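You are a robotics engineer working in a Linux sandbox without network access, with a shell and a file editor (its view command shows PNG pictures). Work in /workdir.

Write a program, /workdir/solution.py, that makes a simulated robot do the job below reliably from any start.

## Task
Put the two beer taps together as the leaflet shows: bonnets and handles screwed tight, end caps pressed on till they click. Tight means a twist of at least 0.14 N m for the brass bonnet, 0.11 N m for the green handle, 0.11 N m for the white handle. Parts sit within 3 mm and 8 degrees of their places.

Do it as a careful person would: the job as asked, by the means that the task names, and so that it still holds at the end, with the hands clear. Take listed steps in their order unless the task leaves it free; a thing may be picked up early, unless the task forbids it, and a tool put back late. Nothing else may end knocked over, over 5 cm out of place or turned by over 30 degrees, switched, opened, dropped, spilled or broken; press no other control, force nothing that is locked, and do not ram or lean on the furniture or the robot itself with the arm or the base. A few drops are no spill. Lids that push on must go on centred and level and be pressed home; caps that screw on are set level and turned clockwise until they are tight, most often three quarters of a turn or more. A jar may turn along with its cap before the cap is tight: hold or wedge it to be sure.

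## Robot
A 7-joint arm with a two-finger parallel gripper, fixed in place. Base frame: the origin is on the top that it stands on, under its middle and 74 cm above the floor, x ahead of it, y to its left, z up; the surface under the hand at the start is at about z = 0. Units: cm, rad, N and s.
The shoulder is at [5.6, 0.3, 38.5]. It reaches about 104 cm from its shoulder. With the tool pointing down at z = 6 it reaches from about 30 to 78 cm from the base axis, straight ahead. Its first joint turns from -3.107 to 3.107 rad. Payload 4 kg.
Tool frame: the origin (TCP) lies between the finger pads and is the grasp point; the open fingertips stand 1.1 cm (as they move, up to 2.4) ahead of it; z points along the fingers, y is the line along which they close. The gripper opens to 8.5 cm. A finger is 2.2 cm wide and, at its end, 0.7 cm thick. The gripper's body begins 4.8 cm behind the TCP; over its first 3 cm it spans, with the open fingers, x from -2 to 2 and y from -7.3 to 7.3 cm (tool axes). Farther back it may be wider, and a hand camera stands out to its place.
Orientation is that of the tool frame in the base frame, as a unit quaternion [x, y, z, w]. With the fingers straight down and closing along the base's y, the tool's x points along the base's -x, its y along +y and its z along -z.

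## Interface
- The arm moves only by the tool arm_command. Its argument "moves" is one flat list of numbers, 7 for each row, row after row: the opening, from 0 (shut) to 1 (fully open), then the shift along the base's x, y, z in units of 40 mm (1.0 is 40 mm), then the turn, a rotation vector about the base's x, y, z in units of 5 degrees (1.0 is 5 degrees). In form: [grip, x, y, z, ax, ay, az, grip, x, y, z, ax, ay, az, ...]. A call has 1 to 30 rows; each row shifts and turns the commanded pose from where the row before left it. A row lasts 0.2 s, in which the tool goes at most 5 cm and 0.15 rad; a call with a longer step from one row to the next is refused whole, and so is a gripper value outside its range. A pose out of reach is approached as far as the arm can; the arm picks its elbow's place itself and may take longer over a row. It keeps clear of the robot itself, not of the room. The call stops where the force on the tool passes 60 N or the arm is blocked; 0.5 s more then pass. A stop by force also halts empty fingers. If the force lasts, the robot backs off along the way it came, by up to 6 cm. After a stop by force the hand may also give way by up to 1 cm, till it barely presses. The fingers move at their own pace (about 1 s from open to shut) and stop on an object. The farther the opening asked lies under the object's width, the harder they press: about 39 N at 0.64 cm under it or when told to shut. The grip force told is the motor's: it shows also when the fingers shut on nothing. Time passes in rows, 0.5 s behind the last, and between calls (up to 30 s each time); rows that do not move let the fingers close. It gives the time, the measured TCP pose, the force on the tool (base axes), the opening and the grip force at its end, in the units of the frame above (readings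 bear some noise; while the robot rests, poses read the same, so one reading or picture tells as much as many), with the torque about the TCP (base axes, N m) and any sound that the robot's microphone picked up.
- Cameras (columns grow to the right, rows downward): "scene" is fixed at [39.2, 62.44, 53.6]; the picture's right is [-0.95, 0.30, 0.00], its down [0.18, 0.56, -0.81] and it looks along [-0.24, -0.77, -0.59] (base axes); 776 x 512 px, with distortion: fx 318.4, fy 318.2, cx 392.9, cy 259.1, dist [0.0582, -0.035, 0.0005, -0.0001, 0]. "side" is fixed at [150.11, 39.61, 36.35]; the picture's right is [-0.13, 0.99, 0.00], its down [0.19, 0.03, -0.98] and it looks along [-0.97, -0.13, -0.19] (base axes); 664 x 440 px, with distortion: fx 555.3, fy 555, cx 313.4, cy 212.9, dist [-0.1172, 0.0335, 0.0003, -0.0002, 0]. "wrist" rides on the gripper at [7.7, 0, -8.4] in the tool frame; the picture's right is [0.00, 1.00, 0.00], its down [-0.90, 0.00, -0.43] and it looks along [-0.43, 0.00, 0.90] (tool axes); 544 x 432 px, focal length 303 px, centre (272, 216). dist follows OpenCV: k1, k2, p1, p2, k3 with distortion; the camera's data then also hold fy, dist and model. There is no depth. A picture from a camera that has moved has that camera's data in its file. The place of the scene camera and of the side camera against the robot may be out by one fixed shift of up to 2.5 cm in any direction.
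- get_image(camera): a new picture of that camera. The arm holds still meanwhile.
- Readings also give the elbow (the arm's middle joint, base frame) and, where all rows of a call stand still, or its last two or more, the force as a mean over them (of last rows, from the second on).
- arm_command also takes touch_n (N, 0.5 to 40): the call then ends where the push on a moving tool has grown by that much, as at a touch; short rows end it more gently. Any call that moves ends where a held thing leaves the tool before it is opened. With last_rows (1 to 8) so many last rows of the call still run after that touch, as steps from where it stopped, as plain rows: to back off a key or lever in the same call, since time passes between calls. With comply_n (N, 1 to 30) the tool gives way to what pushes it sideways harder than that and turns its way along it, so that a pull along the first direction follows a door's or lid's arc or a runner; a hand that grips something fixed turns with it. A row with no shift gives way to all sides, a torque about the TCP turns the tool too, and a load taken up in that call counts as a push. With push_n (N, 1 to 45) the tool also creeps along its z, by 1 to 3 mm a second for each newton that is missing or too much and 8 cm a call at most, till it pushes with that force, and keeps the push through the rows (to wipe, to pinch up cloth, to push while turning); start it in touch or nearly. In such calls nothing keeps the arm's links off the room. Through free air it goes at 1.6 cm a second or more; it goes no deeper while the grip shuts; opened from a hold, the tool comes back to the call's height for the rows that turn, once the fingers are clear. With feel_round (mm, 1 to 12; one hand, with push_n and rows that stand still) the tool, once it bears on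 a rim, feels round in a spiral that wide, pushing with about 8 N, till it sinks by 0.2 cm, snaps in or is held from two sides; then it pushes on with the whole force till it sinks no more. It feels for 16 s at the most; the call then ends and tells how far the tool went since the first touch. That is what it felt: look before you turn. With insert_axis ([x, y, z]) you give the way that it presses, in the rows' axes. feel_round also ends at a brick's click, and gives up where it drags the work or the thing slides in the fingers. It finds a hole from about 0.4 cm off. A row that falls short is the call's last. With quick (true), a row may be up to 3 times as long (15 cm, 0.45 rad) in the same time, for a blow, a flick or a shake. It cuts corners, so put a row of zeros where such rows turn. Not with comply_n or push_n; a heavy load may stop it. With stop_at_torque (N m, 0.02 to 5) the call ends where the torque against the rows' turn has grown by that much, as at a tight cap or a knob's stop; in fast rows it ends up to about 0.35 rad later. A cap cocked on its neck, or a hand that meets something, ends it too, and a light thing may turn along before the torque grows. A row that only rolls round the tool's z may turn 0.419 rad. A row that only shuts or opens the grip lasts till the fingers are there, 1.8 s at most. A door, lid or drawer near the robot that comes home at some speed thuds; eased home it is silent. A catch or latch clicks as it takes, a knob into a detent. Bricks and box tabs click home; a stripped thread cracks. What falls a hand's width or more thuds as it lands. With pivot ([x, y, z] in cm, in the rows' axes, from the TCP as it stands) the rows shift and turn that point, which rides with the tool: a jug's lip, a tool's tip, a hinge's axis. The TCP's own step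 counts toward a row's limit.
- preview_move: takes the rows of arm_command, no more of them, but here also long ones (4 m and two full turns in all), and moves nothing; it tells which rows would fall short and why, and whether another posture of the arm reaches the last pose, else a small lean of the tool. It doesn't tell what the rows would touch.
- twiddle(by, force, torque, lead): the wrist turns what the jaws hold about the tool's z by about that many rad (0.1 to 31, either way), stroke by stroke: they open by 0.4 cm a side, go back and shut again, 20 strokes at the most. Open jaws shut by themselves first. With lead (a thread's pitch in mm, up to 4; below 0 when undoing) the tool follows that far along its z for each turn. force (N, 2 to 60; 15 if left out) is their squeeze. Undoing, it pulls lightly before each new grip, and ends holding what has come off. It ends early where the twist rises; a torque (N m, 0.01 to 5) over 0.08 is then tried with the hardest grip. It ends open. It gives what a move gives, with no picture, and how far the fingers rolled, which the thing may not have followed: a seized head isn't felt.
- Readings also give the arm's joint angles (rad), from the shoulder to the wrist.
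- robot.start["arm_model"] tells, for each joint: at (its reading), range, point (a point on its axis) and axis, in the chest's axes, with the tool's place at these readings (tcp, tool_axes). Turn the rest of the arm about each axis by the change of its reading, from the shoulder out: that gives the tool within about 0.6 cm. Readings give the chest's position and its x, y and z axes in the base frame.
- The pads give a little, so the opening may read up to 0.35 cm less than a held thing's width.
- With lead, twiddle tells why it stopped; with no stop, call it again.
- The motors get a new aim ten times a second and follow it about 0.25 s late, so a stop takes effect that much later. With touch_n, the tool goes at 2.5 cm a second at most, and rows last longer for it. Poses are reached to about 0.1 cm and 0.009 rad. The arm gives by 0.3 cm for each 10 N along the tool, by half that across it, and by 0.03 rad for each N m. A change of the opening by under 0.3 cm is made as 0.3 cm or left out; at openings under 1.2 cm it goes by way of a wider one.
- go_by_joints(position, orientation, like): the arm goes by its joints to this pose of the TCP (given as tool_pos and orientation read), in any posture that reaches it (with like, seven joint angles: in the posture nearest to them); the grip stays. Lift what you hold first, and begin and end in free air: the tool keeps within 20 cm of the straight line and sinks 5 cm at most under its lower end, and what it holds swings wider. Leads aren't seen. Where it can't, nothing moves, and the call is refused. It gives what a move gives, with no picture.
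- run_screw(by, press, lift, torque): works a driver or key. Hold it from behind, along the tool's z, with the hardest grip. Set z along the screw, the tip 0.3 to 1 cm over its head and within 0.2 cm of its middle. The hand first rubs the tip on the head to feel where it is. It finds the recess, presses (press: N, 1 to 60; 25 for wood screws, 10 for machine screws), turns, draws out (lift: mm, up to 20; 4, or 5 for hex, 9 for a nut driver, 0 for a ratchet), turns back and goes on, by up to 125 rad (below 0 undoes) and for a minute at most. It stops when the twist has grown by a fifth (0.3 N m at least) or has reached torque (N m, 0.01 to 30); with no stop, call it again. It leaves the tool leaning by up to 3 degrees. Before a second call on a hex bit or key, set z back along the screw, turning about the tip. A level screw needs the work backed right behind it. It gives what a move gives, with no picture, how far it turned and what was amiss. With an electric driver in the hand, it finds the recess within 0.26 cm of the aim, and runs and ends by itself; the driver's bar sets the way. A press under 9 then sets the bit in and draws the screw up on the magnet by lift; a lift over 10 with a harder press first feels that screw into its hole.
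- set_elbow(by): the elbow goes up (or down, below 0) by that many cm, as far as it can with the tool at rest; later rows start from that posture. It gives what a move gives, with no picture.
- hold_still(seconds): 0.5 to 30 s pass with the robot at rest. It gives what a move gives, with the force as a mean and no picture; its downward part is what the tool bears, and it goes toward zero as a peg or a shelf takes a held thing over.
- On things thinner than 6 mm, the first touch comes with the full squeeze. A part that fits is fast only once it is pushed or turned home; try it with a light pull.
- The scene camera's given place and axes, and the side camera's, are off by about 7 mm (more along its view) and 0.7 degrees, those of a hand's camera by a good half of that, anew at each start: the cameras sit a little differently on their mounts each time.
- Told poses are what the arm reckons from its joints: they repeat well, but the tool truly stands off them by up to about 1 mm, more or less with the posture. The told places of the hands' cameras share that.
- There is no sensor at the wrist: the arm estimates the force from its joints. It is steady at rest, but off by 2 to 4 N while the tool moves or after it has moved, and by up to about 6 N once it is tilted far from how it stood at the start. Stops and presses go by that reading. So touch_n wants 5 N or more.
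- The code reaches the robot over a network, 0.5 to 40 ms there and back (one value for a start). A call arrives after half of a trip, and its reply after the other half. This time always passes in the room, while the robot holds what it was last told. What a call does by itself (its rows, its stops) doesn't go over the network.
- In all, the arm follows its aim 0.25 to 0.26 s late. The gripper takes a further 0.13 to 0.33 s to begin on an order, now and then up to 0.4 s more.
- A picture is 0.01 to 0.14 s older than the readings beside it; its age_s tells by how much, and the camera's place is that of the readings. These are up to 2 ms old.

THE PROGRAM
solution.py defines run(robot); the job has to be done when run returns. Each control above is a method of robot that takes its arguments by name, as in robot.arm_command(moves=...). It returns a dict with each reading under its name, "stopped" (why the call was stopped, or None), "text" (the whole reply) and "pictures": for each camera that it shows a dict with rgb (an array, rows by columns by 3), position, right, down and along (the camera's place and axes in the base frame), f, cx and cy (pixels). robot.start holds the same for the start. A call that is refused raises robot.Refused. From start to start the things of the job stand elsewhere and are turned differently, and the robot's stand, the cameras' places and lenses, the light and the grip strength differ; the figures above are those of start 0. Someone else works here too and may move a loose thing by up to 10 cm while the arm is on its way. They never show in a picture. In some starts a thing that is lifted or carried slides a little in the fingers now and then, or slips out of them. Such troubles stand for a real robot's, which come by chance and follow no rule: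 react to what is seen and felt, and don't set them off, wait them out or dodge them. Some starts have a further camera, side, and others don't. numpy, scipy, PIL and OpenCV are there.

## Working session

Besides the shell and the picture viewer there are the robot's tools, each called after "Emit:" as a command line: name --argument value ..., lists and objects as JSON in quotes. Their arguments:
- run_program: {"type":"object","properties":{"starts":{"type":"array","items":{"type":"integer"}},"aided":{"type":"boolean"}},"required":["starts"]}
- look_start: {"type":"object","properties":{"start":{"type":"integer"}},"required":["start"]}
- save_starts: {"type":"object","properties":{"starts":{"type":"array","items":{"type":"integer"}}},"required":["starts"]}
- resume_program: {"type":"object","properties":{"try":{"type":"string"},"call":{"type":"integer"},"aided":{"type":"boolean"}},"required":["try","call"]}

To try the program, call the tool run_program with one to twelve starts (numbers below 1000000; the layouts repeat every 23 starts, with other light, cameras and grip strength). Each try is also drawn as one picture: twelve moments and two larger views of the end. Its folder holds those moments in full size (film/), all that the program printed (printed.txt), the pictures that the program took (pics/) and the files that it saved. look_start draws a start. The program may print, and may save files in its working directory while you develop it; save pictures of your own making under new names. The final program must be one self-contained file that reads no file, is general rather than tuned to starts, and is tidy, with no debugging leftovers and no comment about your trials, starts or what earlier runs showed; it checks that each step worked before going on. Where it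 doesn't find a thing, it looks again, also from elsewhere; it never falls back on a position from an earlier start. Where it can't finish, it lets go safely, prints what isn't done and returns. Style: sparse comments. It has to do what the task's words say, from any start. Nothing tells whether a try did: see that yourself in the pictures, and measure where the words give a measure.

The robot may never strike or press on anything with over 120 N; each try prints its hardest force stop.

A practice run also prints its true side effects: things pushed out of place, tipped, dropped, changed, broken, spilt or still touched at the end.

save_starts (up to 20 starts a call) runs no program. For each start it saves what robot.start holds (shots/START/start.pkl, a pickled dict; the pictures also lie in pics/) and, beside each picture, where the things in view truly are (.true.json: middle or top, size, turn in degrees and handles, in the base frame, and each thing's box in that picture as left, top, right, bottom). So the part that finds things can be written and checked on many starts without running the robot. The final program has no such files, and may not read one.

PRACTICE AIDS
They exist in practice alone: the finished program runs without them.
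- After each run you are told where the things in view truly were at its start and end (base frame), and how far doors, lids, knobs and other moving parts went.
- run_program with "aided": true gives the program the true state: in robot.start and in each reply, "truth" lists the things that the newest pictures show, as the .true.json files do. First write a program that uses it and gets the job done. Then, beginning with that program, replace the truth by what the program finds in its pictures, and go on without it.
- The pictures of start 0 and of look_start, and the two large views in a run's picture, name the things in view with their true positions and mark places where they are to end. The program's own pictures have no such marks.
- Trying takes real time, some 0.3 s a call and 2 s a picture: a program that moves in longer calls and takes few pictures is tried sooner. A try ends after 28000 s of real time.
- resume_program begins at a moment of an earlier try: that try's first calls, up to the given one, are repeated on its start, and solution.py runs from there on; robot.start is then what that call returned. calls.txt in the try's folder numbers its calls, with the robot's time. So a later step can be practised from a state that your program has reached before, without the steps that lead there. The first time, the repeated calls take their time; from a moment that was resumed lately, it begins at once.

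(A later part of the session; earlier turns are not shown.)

```bash
cd /workdir && cat s_job.py; cat d_log.py
```

```text
def polar(radius, angle, z):
    return at_height(SHOULDER, z) + spin(angle)[:, 0] * radius


class Job:
    def __init__(self, robot):
        self.robot, self.arm = robot, Arm(robot)
        self.mount = np.zeros(7)
        self.skyline = STEM_TIP
        self.stem_places = np.array([(*place, 0.) for place in STEM_PLACES])
        self.bed = (*TRAY_PLACE, 0)
        self.chance = np.random.default_rng(0)
        self.hold = np.zeros(3)
        self.surveyed, self.begun, self.done = False, None, []

    def room(self, without=None):
        waiting = [part for part in PARTS if part.name not in self.done and part.name != without]
        return Room(self.tower, self.board, self.tray_board, self.skyline, waiting)

    def look(self):
        arm = self.arm
        return View(self.robot.get_image(camera="wrist")["pictures"]["wrist"], self.mount, arm.pos, arm.axes, arm.gap)

    def look_from(self, *pose):
        self.arm.move(pose, roughly=True)
        return self.look()

    def travel(self, p, yaw, lean=0., roughly=False):
        """Go to a pose by way of a height at which what hangs below the tool clears the taps."""
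        arm = self.arm
        z = self.skyline + 4.5 + (norm(self.hold) if arm.held_width else 0)
        arm.move((at_height(arm.aim, max(z, arm.aim[2])),), roughly=True)
        if abs(arm.reply["joint angles"][2]) > 1.2 and not arm.held_width:
            self.take_posture()
        arm.move((at_height(p, max(z, p[2])), yaw, lean), roughly=True)
        if abs(arm.reply["joint angles"][2]) > 0.5:
            arm.read(self.robot.set_elbow(by=20))
            arm.sync()
        arm.move((at_height(p, max(z, p[2])), yaw, lean), (p,), roughly=roughly)

    def take_posture(self):
        """Bring the elbow up over the line from the shoulder to the hand."""
        arm, z = self.arm, self.skyline + 17
        arm.go((at_height(arm.aim, z),))
        arm.read(self.robot.go_by_joints(position=polar(40, -20, z).tolist(), like=UPRIGHT_JOINTS,
                                         orientation=Rotation.from_matrix(tool_axes(160)).as_quat().tolist()))
        arm.sync()

    def find_plates(self):
        """Look over the table for the tower and the two boards, from further places if need be."""
        views = []
        if not self.arm.held_width:
            self.arm.opening = FULL_OPENING
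        for places in (((32, -20), (46, 10), (60, 30)), ((50, 50), (62, 5), (48, -25), (34, -55))):
            self.travel(polar(*places[0], 40), places[0][1] + 180, -12)
            views += [self.look_from(polar(radius, angle, 40), angle + 180, -12) for radius, angle in places]
            if not self.mount.any():
                self.mount[:3] = fit_fingers(views)
                for view in views:
                    view.set_mount(self.mount)
                    view.mask_fingers()
            found = {plate.name: find_plate(views, plate) for plate in PLATES}
            missing = [name for name, (_, likeness) in found.items() if likeness < 0.55]
            if not missing:
                return views, {name: pose for name, (pose, _) in found.items()}
        raise Trouble(f"the {missing[0]} is nowhere to be seen")

    def survey(self):
        """Measure the plates, and at first the camera's error on its mount, from all round the tower."""
        views, poses = self.find_plates()
        over = poses[TOWER.name](0, -2, self.skyline + 10)
        views += [self.look_from(over, azimuth(over) + turn, 0) for turn in (310, 225, 135, 50)]
        poses, self.mount, support = fit_plates(views, poses, self.mount, not self.done)
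        if min(support.values()) < 60:
            raise Trouble("the outlines of the tower and the boards are unclear")
        self.tower, self.board, self.tray_board = (poses[plate.name] for plate in PLATES)
        self.surveyed = True

    def in_place(self, views, plate, pose):
        poses, _, support = fit_plates(views, {plate.name: pose}, self.mount, False, (5, 3, 2))
        return support[plate.name] > 15 and norm(poses[plate.name].origin - pose.origin) < 0.6

    def stem(self, tap, z):
        return self.tower(self.stem_places[tap]) + UP * z

    def feel_stems(self):
        """Pinch each stem from two sides to learn just where the tool meets it."""
        arm = self.arm
        arm.opening = 2.4
        for tap, turns in enumerate(((90, 180), (180, 90))):
            self.travel(self.stem(tap, 26), self.tower.yaw + turns[0])
            for turn in turns:
                for _ in range(3):
                    arm.move((self.stem(tap, 22), self.tower.yaw + turn))
                    arm.grip(0.2)
                    if abs(arm.gap - STEM_WIDTH) > 0.2:
                        raise Trouble("a tap's stem is not where it was seen")
                    across = spin(turn)[:, 1]
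                    miss = (self.tower.local(arm.pos) - self.stem_places[tap]) @ across
                    self.stem_places[tap] += across * miss
                    arm.grip(2.4)
                    if abs(miss) < 0.08:
                        break

    def view_tray(self, foot, yaw, height, out):
        """Two pictures from the front, from as low as the tower allows."""
        arm, room, guess = self.arm, self.room(), Pose(*foot[:2], yaw)
        arm.opening = FULL_OPENING
        while True:
            poses = [(guess(side * 6, -out, height), yaw + 90 + side * 35, 8) for side in (1, -1)]
            if all(room.clearance_along([p for p, _, _ in poses], *pose[1:], FULL_OPENING) > 0.1 for pose in poses):
                break
            height += 3
        if min(room.clearance_along([arm.aim, poses[0][0]], turn, 8, FULL_OPENING) for turn in (arm.yaw, poses[0][1])) < 0.1:
            self.travel(*poses[0])
        return [self.look_from(*pose) for pose in poses]

    def find_tray(self, tray, foot, yaw, astray):
        """Find the pan or grid where it is expected, else further round; returns its foot and axes, and the views."""
        widenings = [foot, self.tray_board(0, 0, 1.5), self.tower(-12, -4, 1.5), self.tower(2, -4, 2)]
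        for middle in widenings if astray else [None] + widenings:
            if middle is not None:
                foot, axes, _ = find_wire(self.view_tray(middle, yaw, 27, 4), tray.wire, middle, yaw, (-1, 0, 1))
                if norm(foot[:2]) < 22:
                    continue
                yaw = self.tower.yaw + wrap(heading(axes[:, 0]) - self.tower.yaw, 180)
            views = self.view_tray(foot, yaw, 18, 6.5)
            seen, axes, strength = find_wire(views, tray.wire, foot, yaw, (0,))
            if norm(seen - foot) < 2.5 and strength > (0.55 if middle is None else 0.48):
                return seen, axes, views
        raise Trouble(f"the {tray.name} is nowhere to be seen")

    def grasp_tray(self, tray, foot, axes):
        arm = self.arm
        yaw = heading(axes[:, 0]) + tray.turn
        p = foot + axes @ tray.grip - tool_axes(yaw, tray.lean)[:, 2] * tip_lead(tray.width)
        arm.opening = tray.width + 1.5
        arm.move((p + spin(yaw - tray.turn) @ [0, -4, 8], yaw, tray.lean), (p + UP * 3.5,))
        seen, _, strength = fit_wire([self.look()], tray.wire, foot, axes, [.6, .6, 0, 0, 0, 1], [.2, .2, 1, 1, 1, 1])
        if strength < 0.25 or norm(seen - foot) > 0.7 or not arm.descend_onto(p):
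            raise Slipped(f"the {tray.name} is no longer there")
        arm.clamp(tray.width)

    def set_tray_down(self, tray, bed, far):
        """Carry it in under the spouts, land it and centre it from the front stops; a high pan feels round."""
        arm = self.arm
        yaw, back = bed.yaw + tray.turn, spin(bed.yaw)[:, 1]
        p = bed(np.add(tray.grip, (0, tray.behind, tray.seat))) - tool_axes(yaw, tray.lean)[:, 2] * tip_lead(tray.width)
        sunk = arm.pos[2] + tray.seat - tray.slot[2] + 0.12 if far else 0
        if far:
            arm.move((at_height(arm.aim, p[2] + 4.5),), (p - 6 * back + UP * 4.2, yaw), (p + UP * 2,))
        else:
            arm.move((at_height(arm.aim, p[2] + 2),), (p + UP * 2, yaw))
        arm.descend_onto(p + UP * 1.5, (0.2, 0))
        arm.go((p - UP,), step=0.3, touch_n=6)
        for last in (False, True):
            arm.shift(-(tray.behind + tray.play + 0.25) * back, step=0.05, touch_n=5)
            arm.shift(tray.play * back, step=0.05)
            arm.shift(-UP * 0.6, step=0.2, touch_n=5)
            if last or tray is GRID or arm.pos[2] < sunk:
                return
            arm.press(8, feel_round=4)

    def fit_tray(self, tray):
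        """Put the pan or grid in its place, looking and correcting until it sits level and centred."""
        arm, astray = self.arm, False
        foot, yaw = self.tray_board(*tray.slot), self.tray_board.yaw
        for attempt in range(9):
            foot, axes, views = self.find_tray(tray, foot, yaw, astray)
            yaw = heading(axes[:, 0])
            far, seated = norm((foot - self.tower(*TRAY_PLACE, 0))[:2]) > 3, False
            if not far:
                if not self.in_place(views, TOWER, self.tower):
                    raise Trouble("the tower has moved")
                foot, axes, _ = fit_wire(views, tray.detail, foot, axes, [.1, .1, .1, 4, 1, 1], [.1, .1, .1, 1, 1, 1])
                off = foot - self.tower(*TRAY_PLACE, tray.seat)
                seated = norm(off) < 0.7 and off[2] < 0.04 + 0.02 * attempt and axes[2, 2] > np.cos(np.radians(2.5))
                if seated and norm(off[:2]) < 0.15 + 0.02 * attempt:
                    self.bed = (*self.tower.local(foot)[:2], wrap(yaw - self.tower.yaw, 180))
                    return
            try:
                self.grasp_tray(tray, foot, axes)
                if seated:
                    arm.shift(-at_height(off, 0), step=0.05, touch_n=6)
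                else:
                    aside = 0 if far else (0, 0, 0.13, -0.13)[attempt % 4]
                    self.set_tray_down(tray, self.tower.moved(*self.bed).moved(aside, 0), far)
                foot, yaw, astray = self.tower(*TRAY_PLACE, tray.seat), self.tower.yaw, False
            except Slipped:
                yaw, astray = arm.yaw - tray.turn, True
                foot = at_height(arm.pos - spin(yaw) @ tray.grip, foot[2])
            arm.grip(tray.width + 1.3)
            arm.move((arm.aim + UP * 3,), (at_height(arm.aim + spin(yaw) @ [0, -6, 0], min(arm.aim[2] + 9, 17)),))
        raise Trouble(f"the {tray.name} would not settle in its place")

    def sweep(self):
        """Pictures that between them show the table all round the tower and the parts board."""
        self.arm.opening = FULL_OPENING
        self.travel(*self.sweep_poses[0])
        return [self.look_from(*pose) for pose in self.sweep_poses]

    def remember_table(self):
        eyes = [self.tower(x, y, 46) for x, y in ((-16, -8), (0, -16), (-2, 16), (14, 12), (14, -8))]
        eyes += [self.board(x, y, 46) for x, y in ((6, -4), (14, 10), (4, 18))]
        self.sweep_poses = [(eye - tool_axes(azimuth(eye) + 180, -15) @ CAMERA, azimuth(eye) + 180, -15) for eye in eyes]
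        self.table_before = self.sweep()

    def inspect(self, part, near, least=0.25):
        """Look closely at a place from several sides; returns the part's foot and axis if it lies there."""
        arm, room, shape = self.arm, self.room(part.name), part.kind.shape
        near, views = at_height(near, room.ground(near)), []
        arm.opening = FULL_OPENING
        for entry, p, yaw, lean in room.viewpoints(near + UP):
            self.travel(entry, yaw, lean, roughly=True)
            views.append(self.look_from(p))
            arm.move((entry,), roughly=True)
        if len(views) < 2:
            return None
        foot, axis, strength = find_shape(views, shape, near)
        if shape.holes[0] == shape.holes[1] and axis[2] < 0:
            foot, axis = foot + axis * shape.profile[-1][1], -axis
        others = [other for other in PARTS if other.name not in self.done and other is not part]
        is_another = any(norm(foot - self.board(*other.slot, PARTS_BOARD.top)) < 1.1 for other in others)
        return (foot, axis) if strength > least and not is_another and has_colour(views, part, foot, axis) else None

    def search(self, part):
        """Find a part that has gone astray, by what has changed on the table; returns its foot and axis."""
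        for least in (0.25, 0.12):
            views = self.sweep()
            if not (self.in_place(views, TOWER, self.tower) and self.in_place(views, PARTS_BOARD, self.board)):
                raise Trouble("the tower or the parts board has moved")
            size = part.kind.shape.profile[-1][1]
            for place in new_things(self.table_before, views, self.room(part.name), self.tower(14, 0, 0), size):
                found = self.inspect(part, place, least)
                if found:
                    return found
        raise Trouble(f"the {part.name} is nowhere to be seen")

    def best_grasp(self, part, foot, axis, options):
        """Of the options (cost, yaw, lean, ...) the cheapest that leaves the hand room; returns (entry, option)."""
        room, best = self.room(part.name), (np.inf, None, None)
        for cost, yaw, lean, *rest in sorted(options):
            yaw = unwound(yaw, foot)
            p = room.grasp_place(part.kind, foot, axis, yaw, lean) if cost < best[0] else None
            if p is not None:
                entry, clearance = room.way_in(p, yaw, lean, part.kind.width + 1.4)
                cost += 60 * max(0, 0.45 - min(clearance, room.clearance_along([p, p], yaw, lean, part.kind.width)))
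                if entry is not None and cost < best[0]:
                    best = cost, entry, (yaw, lean, *rest)
        return best[1:]

    def take(self, part, foot, axis):
        """Close in on the part from the entry, grip it and note where its foot lies in the tool frame."""
        arm = self.arm
        p = self.room(part.name).grasp_place(part.kind, foot, axis, arm.yaw, arm.lean)
        if p is None or not (arm.go((p + UP * 0.9,), step=1., touch_n=10) and arm.descend_onto(p, (0.3, 0))):
            raise Slipped(f"the fingers could not get round the {part.name}")
        arm.clamp(part.kind.width)
        self.hold = (foot - arm.pos) @ arm.axes * [1, 0, 1]

    def pick(self, part, foot):
        """Take a part that stands upright; false if it is not there or the hand has no room."""
        arm, kind = self.arm, part.kind
        options = [(0.1 * abs(turn) + abs(lean) + self.chance.random(), azimuth(foot) + 180 + turn, lean)
                   for turn in range(-135, 136, 15) for lean in (0, -4, -8, -13, -19, -25)]
        self.entry, grasp = self.best_grasp(part, foot, UP, options)
        if grasp is None:
            return False
        arm.opening = kind.width + 1.4
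        self.travel(self.entry, *grasp)
        foot, strength = fit_shape([self.look()], kind.shape, foot, UP, np.eye(3)[:2], [1.2, 1.2])
        if strength < 0.65:
            return False
        self.take(part, foot, UP)
        return True
< truncated lines 278-314 >
...for pose in (
                (yaw, lean), (unwound(top, spot), LEANS[0]), (unwound(top + 180, spot), LEANS[1])))
            return 3 * now + max(after) - 0.001 * abs(yaw - azimuth(spot) - 180) + 0.05 * self.chance.random()

        spots = [self.tray_board(x, y, TRAY_BOARD.top) for x, y in ((0, -5), (-3, -6), (3, -6))]
        spot, yaw = max(((p, azimuth(p) + turn) for p in spots for turn in range(45, 316, 15)), key=ease)
        axes = tool_axes(yaw, lean)
        p = spot - axes[:, 2] * tip_lead(part.kind.width)
        self.travel(p + UP * (3 + part.kind.waist), yaw, lean)
        self.last_seen = spot
        arm.go((p,), step=0.3, touch_n=6)
        arm.shift(UP * 0.08)
        arm.grip(gap)
        arm.move((arm.aim + UP * 0.5,), (arm.aim + UP * 0.5 - 5 * axes[:, 2],), step=1.)

    def fetch(self, part, astray):
        """Get the part into the fingers, upright, wherever and however it lies."""
        if not astray and self.pick(part, self.last_seen):
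            return
        for _ in range(5):
            self.last_seen, axis = self.inspect(part, self.last_seen) or self.search(part)
            if axis[2] > np.cos(np.radians(9)) and self.pick(part, self.last_seen):
                return
            self.turn_over(part, self.last_seen, axis)
        raise Trouble(f"the {part.name} would not stand up")

    def foot(self):
        return self.arm.pos + self.arm.axes @ self.hold

    def over_stem(self, part, z, yaw=None):
        """The tool's place that has the held part's foot on the tap's axis at this height."""
        axes = tool_axes(self.arm.yaw if yaw is None else yaw, self.arm.lean)
        return self.stem(part.tap, z) - axes @ self.hold

    def carry(self, part, z):
        """Lift the part and bring it over its tap, keeping away from the table's edge."""
        arm, yaw = self.arm, self.tower.yaw + 180
        arm.move((arm.aim + UP * 1.5,), (self.entry,), step=2)
        goal = self.over_stem(part, z, yaw)
        height = max(goal[2], self.skyline + 2 + self.hold[2])
        between = self.tower(np.clip(self.tower.local(arm.aim)[0], 18, 22), 0, height)
        if self.room(part.name).clearance_along([arm.aim, between], arm.yaw, arm.lean, arm.gap) < 0.5:
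            between = at_height(arm.aim, height)
        arm.move((between,), (at_height(goal, height), yaw), (goal,))

    def look_at_held(self, part, depth):
        """See where the part sits in the fingers, allowing it to have slid up or down by depth."""
        view = self.look()
        seen, _ = fit_shape([view], part.kind.shape, self.foot(), UP, spin(self.arm.yaw).T, [1.4, 0.1, depth],
                            masked=False, doubt=0.1 * depth)
        self.hold = self.hold + (seen - self.foot()) @ self.arm.axes * [1, 0, 1]
        return view

    def feel_foot(self, part, tip):
        """Touch the tip with the rim of the part's foot to learn how far the foot hangs; false if no tip is there."""
        arm = self.arm
        aside = spin(arm.yaw)[:, 1] * (part.kind.shape.profile[0][0] - 0.42)
        touched = not (arm.descend_onto(self.over_stem(part, tip + 0.9) + aside, (0.4, 0))
                       and arm.go((self.over_stem(part, tip - 1) + aside,), step=0.25, touch_n=6))
        if touched:
            self.hold = self.hold + (tip - self.foot()[2]) * UP @ arm.axes
        arm.move((arm.aim + UP * 1.5,), (self.over_stem(part, tip + 1.5),))
        return touched

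    def thread(self, part):
        """Carry the part to its tap and slip it over the tip; set it aside if it will not go on."""
        arm, kind, lean = self.arm, part.kind, self.arm.lean
        tip = PIN_TIP if kind is CAP else STEM_TIP
        self.carry(part, tip + 2.2)
        for attempt in range(4):
            view = self.look_at_held(part, 1.4)
            if (attempt or self.in_place([view], TOWER, self.tower)) and self.feel_foot(part, tip):
                self.look_at_held(part, 0)
                arm.descend_onto(self.over_stem(part, tip + 0.5), (0.3, 0))
                arm.go((self.over_stem(part, kind.seat - 0.6),), step=0.3, touch_n=7)
                if self.foot()[2] > tip - 0.3:
                    arm.press(10, feel_round=3)
                if self.foot()[2] < tip - 0.25:
                    return
            self.survey()
            self.travel(self.stem(part.tap, tip + 4 + self.hold[2]), self.tower.yaw + 180, lean)
            arm.move((self.over_stem(part, tip + 2.2),))
        self.set_aside(part, lean, UP @ arm.axes)
        raise Slipped(f"the {part.name} would not go on its tap")

    def work_down(self, part):
        """Twist the seal to and fro over the stem's step, then push it down."""
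        arm, straight = self.arm, self.arm.yaw
        for n in range(14):
            if self.foot()[2] < STEM_STEP - 0.5:
                arm.go((self.over_stem(part, part.kind.seat - 1),), step=0.5)
                return
            yaw = straight - 25 * (-1) ** n
            arm.aim = arm.aim + 0.6 * at_height(arm.pos - self.over_stem(part, 0), 0)
            arm.go((self.over_stem(part, self.foot()[2] - 1 - 0.05 * n, yaw), yaw), step=0.3)

    def screw(self, part):
        arm = self.arm
        arm.held_width = None
        for _ in range(3):
            arm.read(self.robot.twiddle(by=28, force=20, torque=part.kind.torque, lead=1.25))
            arm.sync()
            arm.opening = arm.gap
            if "torque asked" in (arm.stopped or ""):
                return True
        return False

    def drive(self, part):
        """Take the held part home along the stem; false if a thread did not come tight."""
        arm, kind = self.arm, part.kind
        if kind is SEAL:
            self.work_down(part)
        elif kind is CAP:
            arm.press(16)
        else:
            for _ in range(2):
                if self.foot()[2] > kind.seat + (0.85 if kind.torque else 0.3):
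                    arm.press(10, feel_round=2)
        return self.screw(part) if kind.torque else True

    def click(self):
        """Press on, harder each time, until the cap is heard to snap."""
        arm = self.arm
        for newtons in (28, 37, 45):
            if "snap" not in arm.heard:
                arm.press(newtons)
        if "snap" not in arm.heard:
            arm.shift(-0.35 * UP, step=0.1)

    def feel_top(self, part):
        """Let go and press the fingertips down astride the stem; returns the height where they stop."""
        arm, kind = self.arm, part.kind
        gap = 0.4 if kind is CAP else 1.2
        clear = (PIN_TIP if kind is CAP else STEM_TIP) + kind.shape.profile[-1][1] + 0.6
        arm.grip(kind.width + 1.2)
        arm.move((self.stem(part.tap, clear + tip_lead(gap)), self.tower.yaw + 180, 0))
        arm.grip(gap)
        arm.go((self.stem(part.tap, kind.top - 1.2 + tip_lead(gap)),), step=0.4, touch_n=16)
        if kind is CAP and arm.stopped and abs(arm.pos[2] - tip_lead(gap) - kind.top) < 0.5:
            self.click()
        top = arm.pos[2] - tip_lead(gap)
        arm.shift(UP * (2 if kind is CAP else 0.1))
        arm.grip(kind.width + 1.4)
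        arm.shift(UP * 2)
        return top

    def regrip(self, part, top):
        arm, kind = self.arm, part.kind
        self.hold = np.array([0, 0, tip_lead(kind.width) + max(0.08, kind.waist - 0.8)])
        arm.descend_onto(self.over_stem(part, top - kind.top + kind.seat), (0.5, 0))
        arm.clamp(kind.width)

    def assemble(self, part):
        """Fit one part, and feel that it sits at its height; a part that gets away is looked for and fetched again."""
        arm, kind = self.arm, part.kind
        top = self.feel_top(part) if self.begun is part else 0
        self.begun, self.last_seen = part, self.board(*part.slot, PARTS_BOARD.top)
        for attempt in range(4):
            try:
                if top > kind.top - 0.3:
                    self.regrip(part, top)
                else:
                    self.fetch(part, astray=attempt > 0)
                    self.thread(part)
                    arm.heard = ""
                tight = self.drive(part)
            except Slipped:
                tight, top = False, 0
                arm.grip(kind.width + 1.4)
                if norm(self.stem(part.tap, kind.top + 4) - arm.pos) > 9:
                    if arm.pos[2] < self.entry[2]:
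                        arm.move((arm.aim + UP * 0.5,), (self.entry,))
                    continue
            top = self.feel_top(part)
            if tight and -0.3 < top - kind.top < 0.25 and (kind is not CAP or "snap" in arm.heard):
                self.skyline = max(self.skyline, kind.seat + kind.shape.profile[-1][1])
                return
        raise Trouble(f"the {part.name} would not go home")

    def let_go(self):
        """Lower what is held until it bears, open the fingers and rise."""
        arm = self.arm
        if arm.held_width:
            arm.held_width = None
            arm.go((at_height(arm.aim, 2.5),), step=0.4, touch_n=6)
        arm.grip(min(arm.gap + 1.5, FULL_OPENING))
        if self.done[1:]:
            arm.go((at_height(arm.aim, max(arm.aim[2], self.skyline + 10)),), touch_n=15)
        else:
            arm.shift(UP * 3, touch_n=15)

    def insist(self, step, *things):
        """Do a step; after a setback measure the table anew and try again."""
        for tries_left in (2, 1, 0):
            try:
                if not self.surveyed:
                    self.survey()
                return step(*things)
            except Trouble:
                if not tries_left:
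                    raise
                self.let_go()
                self.surveyed = False

    def run(self):
        self.take_posture()
        for tray in (PAN, GRID):
            self.insist(self.fit_tray, tray)
            self.done.append(tray.name)
        self.insist(self.remember_table)
        self.insist(self.feel_stems)
        for part in PARTS:
            self.insist(self.assemble, part)
            self.done.append(part.name)


def run(robot):
    job = Job(robot)
    try:
        job.run()
    except (Trouble, robot.Refused) as trouble:
        left = [thing.name for thing in (PAN, GRID, *PARTS) if thing.name not in job.done]
        print(f"Stopped: {trouble}. Not done: {', '.join(left)}.")
    job.let_go()


# ---- dev logging ----
import pickle, functools, time, traceback
np.set_printoptions(precision=2, suppress=True, linewidth=220)
LOG = open('log.txt', 'w'); META = []; STACK = []; J = [None]; TRUTH = {}
def log(*a): LOG.write('  ' * len(STACK) + ' '.join(map(str, a)) + '\n'); LOG.flush()
def short(x):
    if hasattr(x, 'name'): return x.name
    if isinstance(x, View): return 'view'
    if isinstance(x, Pose): return 'P(%.2f %.2f %.1f)' % (*x.origin[:2], x.yaw)
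    if isinstance(x, Shape): return 'shape'
    if isinstance(x, (float, np.floating)): return '%.2f' % x
    if isinstance(x, np.ndarray) and x.shape == (3, 3): return 'rv' + str(Rotation.from_matrix(x).as_rotvec(degrees=True))
    if isinstance(x, np.ndarray) and x.size > 12: return 'arr'
    if isinstance(x, dict): return '{' + ' '.join(short(v) for v in x.values()) + '}'
    if isinstance(x, (list, tuple)): return '(' + ' '.join(short(v) for v in x[:6]) + ')'
    return str(x)
TN = {'seal': 'rubber seal', 'friction ring': 'friction ring', 'bonnet': 'brass bonnet', 'collar': 'steel collar', 'orange cap': 'orange end cap', 'blue cap': 'blue end cap'}
CUR = [None]
def true_now():
    a = J[0].arm; n = CUR[0]
    if n is None: return ''
    n = next((v for k, v in TN.items() if k in n), n)
    c = [t for t in TRUTH.get('now', []) if t['name'] == n]
    if not c: return ''
    t = min(c, key=lambda t: norm(np.array(t['centre']) - a.pos))
    return 'TRUE %s y%s t%s rel %s j%s' % (t['centre'], t['yaw'], t['tilt'], (np.array(t['centre']) - a.pos) @ a.axes, np.round(a.reply['joint angles'][1:3], 1))
class Spy:
    def __init__(s, r): s.r = r; s.start = r.start; s.Refused = r.Refused; s.n = 0
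    def __getattr__(s, name):
        f = getattr(s.r, name)
        def g(**k):
            o = f(**k); s.n += 1
            if 'truth' in o: TRUTH['now'] = o['truth']
            if name == 'get_image':
                a = J[0].arm
                META.append(dict(tag='/'.join(STACK) + ' ' + str(CUR[0]), pos=a.pos, axes=a.axes, gap=a.gap, truth=o.get('truth'), mount=J[0].mount, call=s.n, done=list(J[0].done), skyline=J[0].skyline, poses={k: (*getattr(J[0], k).origin[:2], getattr(J[0], k).yaw) for k in ('tower', 'board', 'tray_board') if hasattr(J[0], k)}, cam={k: v for k, v in o['pictures']['wrist'].items() if k != 'rgb'}))
            elif name == 'set_elbow': log('#%d elbow' % s.n, o['joint angles'])
            elif o.get('stopped') or o.get('heard') or 'push_n' in k or 'touch_n' in k or name == 'twiddle' or 'out of reach' in o['text']:
                log('#%d' % s.n, name[:3], {x: y for x, y in k.items() if x in ('push_n', 'touch_n', 'feel_round')}, np.array(o['tool_pos']), 'F', o['contact_force'], 'gap', o['finger_gap'], o.get('fingers rolled', ''), 'HEARD %s' % o['heard'] if o.get('heard') else '', (o.get('stopped') or '')[:70], ('OUT OF REACH ' + o['text'].split('out of reach')[1].split('\n')[0][34:130] + str(o['joint angles'])) if 'out of reach' in o['text'] and name != 'set_elbow' else '')
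            return o
        return g
def traced(owner, name, method=True):
    f = getattr(owner, name) if method else globals()[name]
    @functools.wraps(f)
    def g(*a, **k):
        if method: J[0] = a[0]
        if STACK and STACK[-1] in ('find_wire', 'find_shape'): return f(*a, **k)
        if name in ('assemble', 'fit_tray'): CUR[0] = a[1].name; log('==', CUR[0], 'call', a[0].robot.n, 't', a[0].arm.reply['clock'])
        STACK.append(name); t0 = time.process_time()
        try: r = f(*a, **k)
        except Trouble as e:
            STACK.pop(); log('!!', name, type(e).__name__, e, true_now()); raise
        STACK.pop()
        extra = ''
        if name == 'survey': extra = short([J[0].tower, J[0].board, J[0].tray_board, J[0].mount])
        if name == 'feel_stems': extra = J[0].stem_places[:, :2].ravel()
        if name in ('look_at_held', 'feel_foot', 'thread', 'drive'): extra = 'hold %s foot %.2f' % (J[0].hold, J[0].foot()[2])
        log(name, '->', short(r), extra, true_now() if method else 'cpu %.1f' % (time.process_time() - t0))
        return r
    setattr(owner, name, g) if method else globals().__setitem__(name, g)
for n in vars(Job).copy():
    if n not in ('__init__', 'look', 'look_from', 'travel', 'check_grip', 'foot', 'stem', 'over_stem', 'run', 'room', 'view_tray', 'insist') + globals().get('QUIET', ()) and callable(getattr(Job, n)) and not n.startswith('__'): traced(Job, n)
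for n in ('find_plate', 'fit_plates', 'fit_wire', 'fit_shape', 'find_wire', 'find_shape', 'new_things', 'has_colour'): traced(None, n, False)
_run = run
def run(robot):
    try: _run(Spy(robot))
    except Exception: log(traceback.format_exc()); raise
    finally: pickle.dump(META, open('meta.pkl', 'wb'))
```

```bash
cd /workdir && sed -n 275,318p s_job.py
```

```text
            return False
        self.take(part, foot, UP)
        return True

    def turn_over(self, part, foot, axis):
        """Move a fallen part to the empty tray board, turning it towards upright as far as the hand can."""
        tilt = np.degrees(np.arccos(np.clip(axis[2], -1, 1)))
        wanted = tilt if tilt < 110 else tilt - 90
        if 15 < tilt < 165:
            ways = [(heading(axis), wanted), (heading(axis) + 180, -wanted)]
        else:
            ways = product(range(0, 360, 20), (0,) if tilt < 90 else (-90, 90))
        options, leans = [], range(LEANS[0], LEANS[1] + 1, 10)
        for (yaw, turn), lean in product(ways, leans):
            end = np.clip(lean + turn, *LEANS)
            short = abs(lean + turn - end)
            cost, end = (short, end) if short <= part.kind.slack else (100, lean)
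            options.append((cost + 0.3 * abs(lean) + 8 * self.chance.random(), yaw, lean, end))
        self.entry, grasp = self.best_grasp(part, foot, axis, options)
        if grasp is None and abs(tilt - 90) < 20 and part.kind is not HANDLE:
            length = part.kind.shape.profile[-1][1]
            part = part._replace(kind=part.kind._replace(width=length, waist=length / 2))
            by_its_faces = [(abs(lean), heading(axis) + side, lean, lean) for lean in leans for side in (90, -90)]
            self.entry, grasp = self.best_grasp(part, foot, axis, by_its_faces)
        if grasp is None:
            raise Trouble(f"the {part.name} lies where the hand cannot get at it")
        self.arm.opening = part.kind.width + 1.4
        self.travel(self.entry, *grasp[:2])
        self.take(part, foot, axis)
        self.arm.move((self.arm.aim + UP * 0.9,), (self.entry,), step=2)
        self.set_aside(part, grasp[2], axis @ self.arm.axes)

    def set_aside(self, part, lean, held_axis):
        """Put the held part down on the empty tray board, so that the hand can next come at it from its top."""
        arm, room, gap = self.arm, self.room(part.name), part.kind.width + 1.4

        def ease(choice):
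            spot, yaw = choice
            top = heading(tool_axes(yaw, lean) @ held_axis)
            now, *after = (min(0.6, room.way_in(spot + UP - 2 * tool_axes(*pose)[:, 2], *pose, gap)[1]) for pose in (
                (yaw, lean), (unwound(top, spot), LEANS[0]), (unwound(top + 180, spot), LEANS[1])))
            return 3 * now + max(after) - 0.001 * abs(yaw - azimuth(spot) - 180) + 0.05 * self.chance.random()

        spots = [self.tray_board(x, y, TRAY_BOARD.top) for x, y in ((0, -5), (-3, -6), (3, -6))]
```

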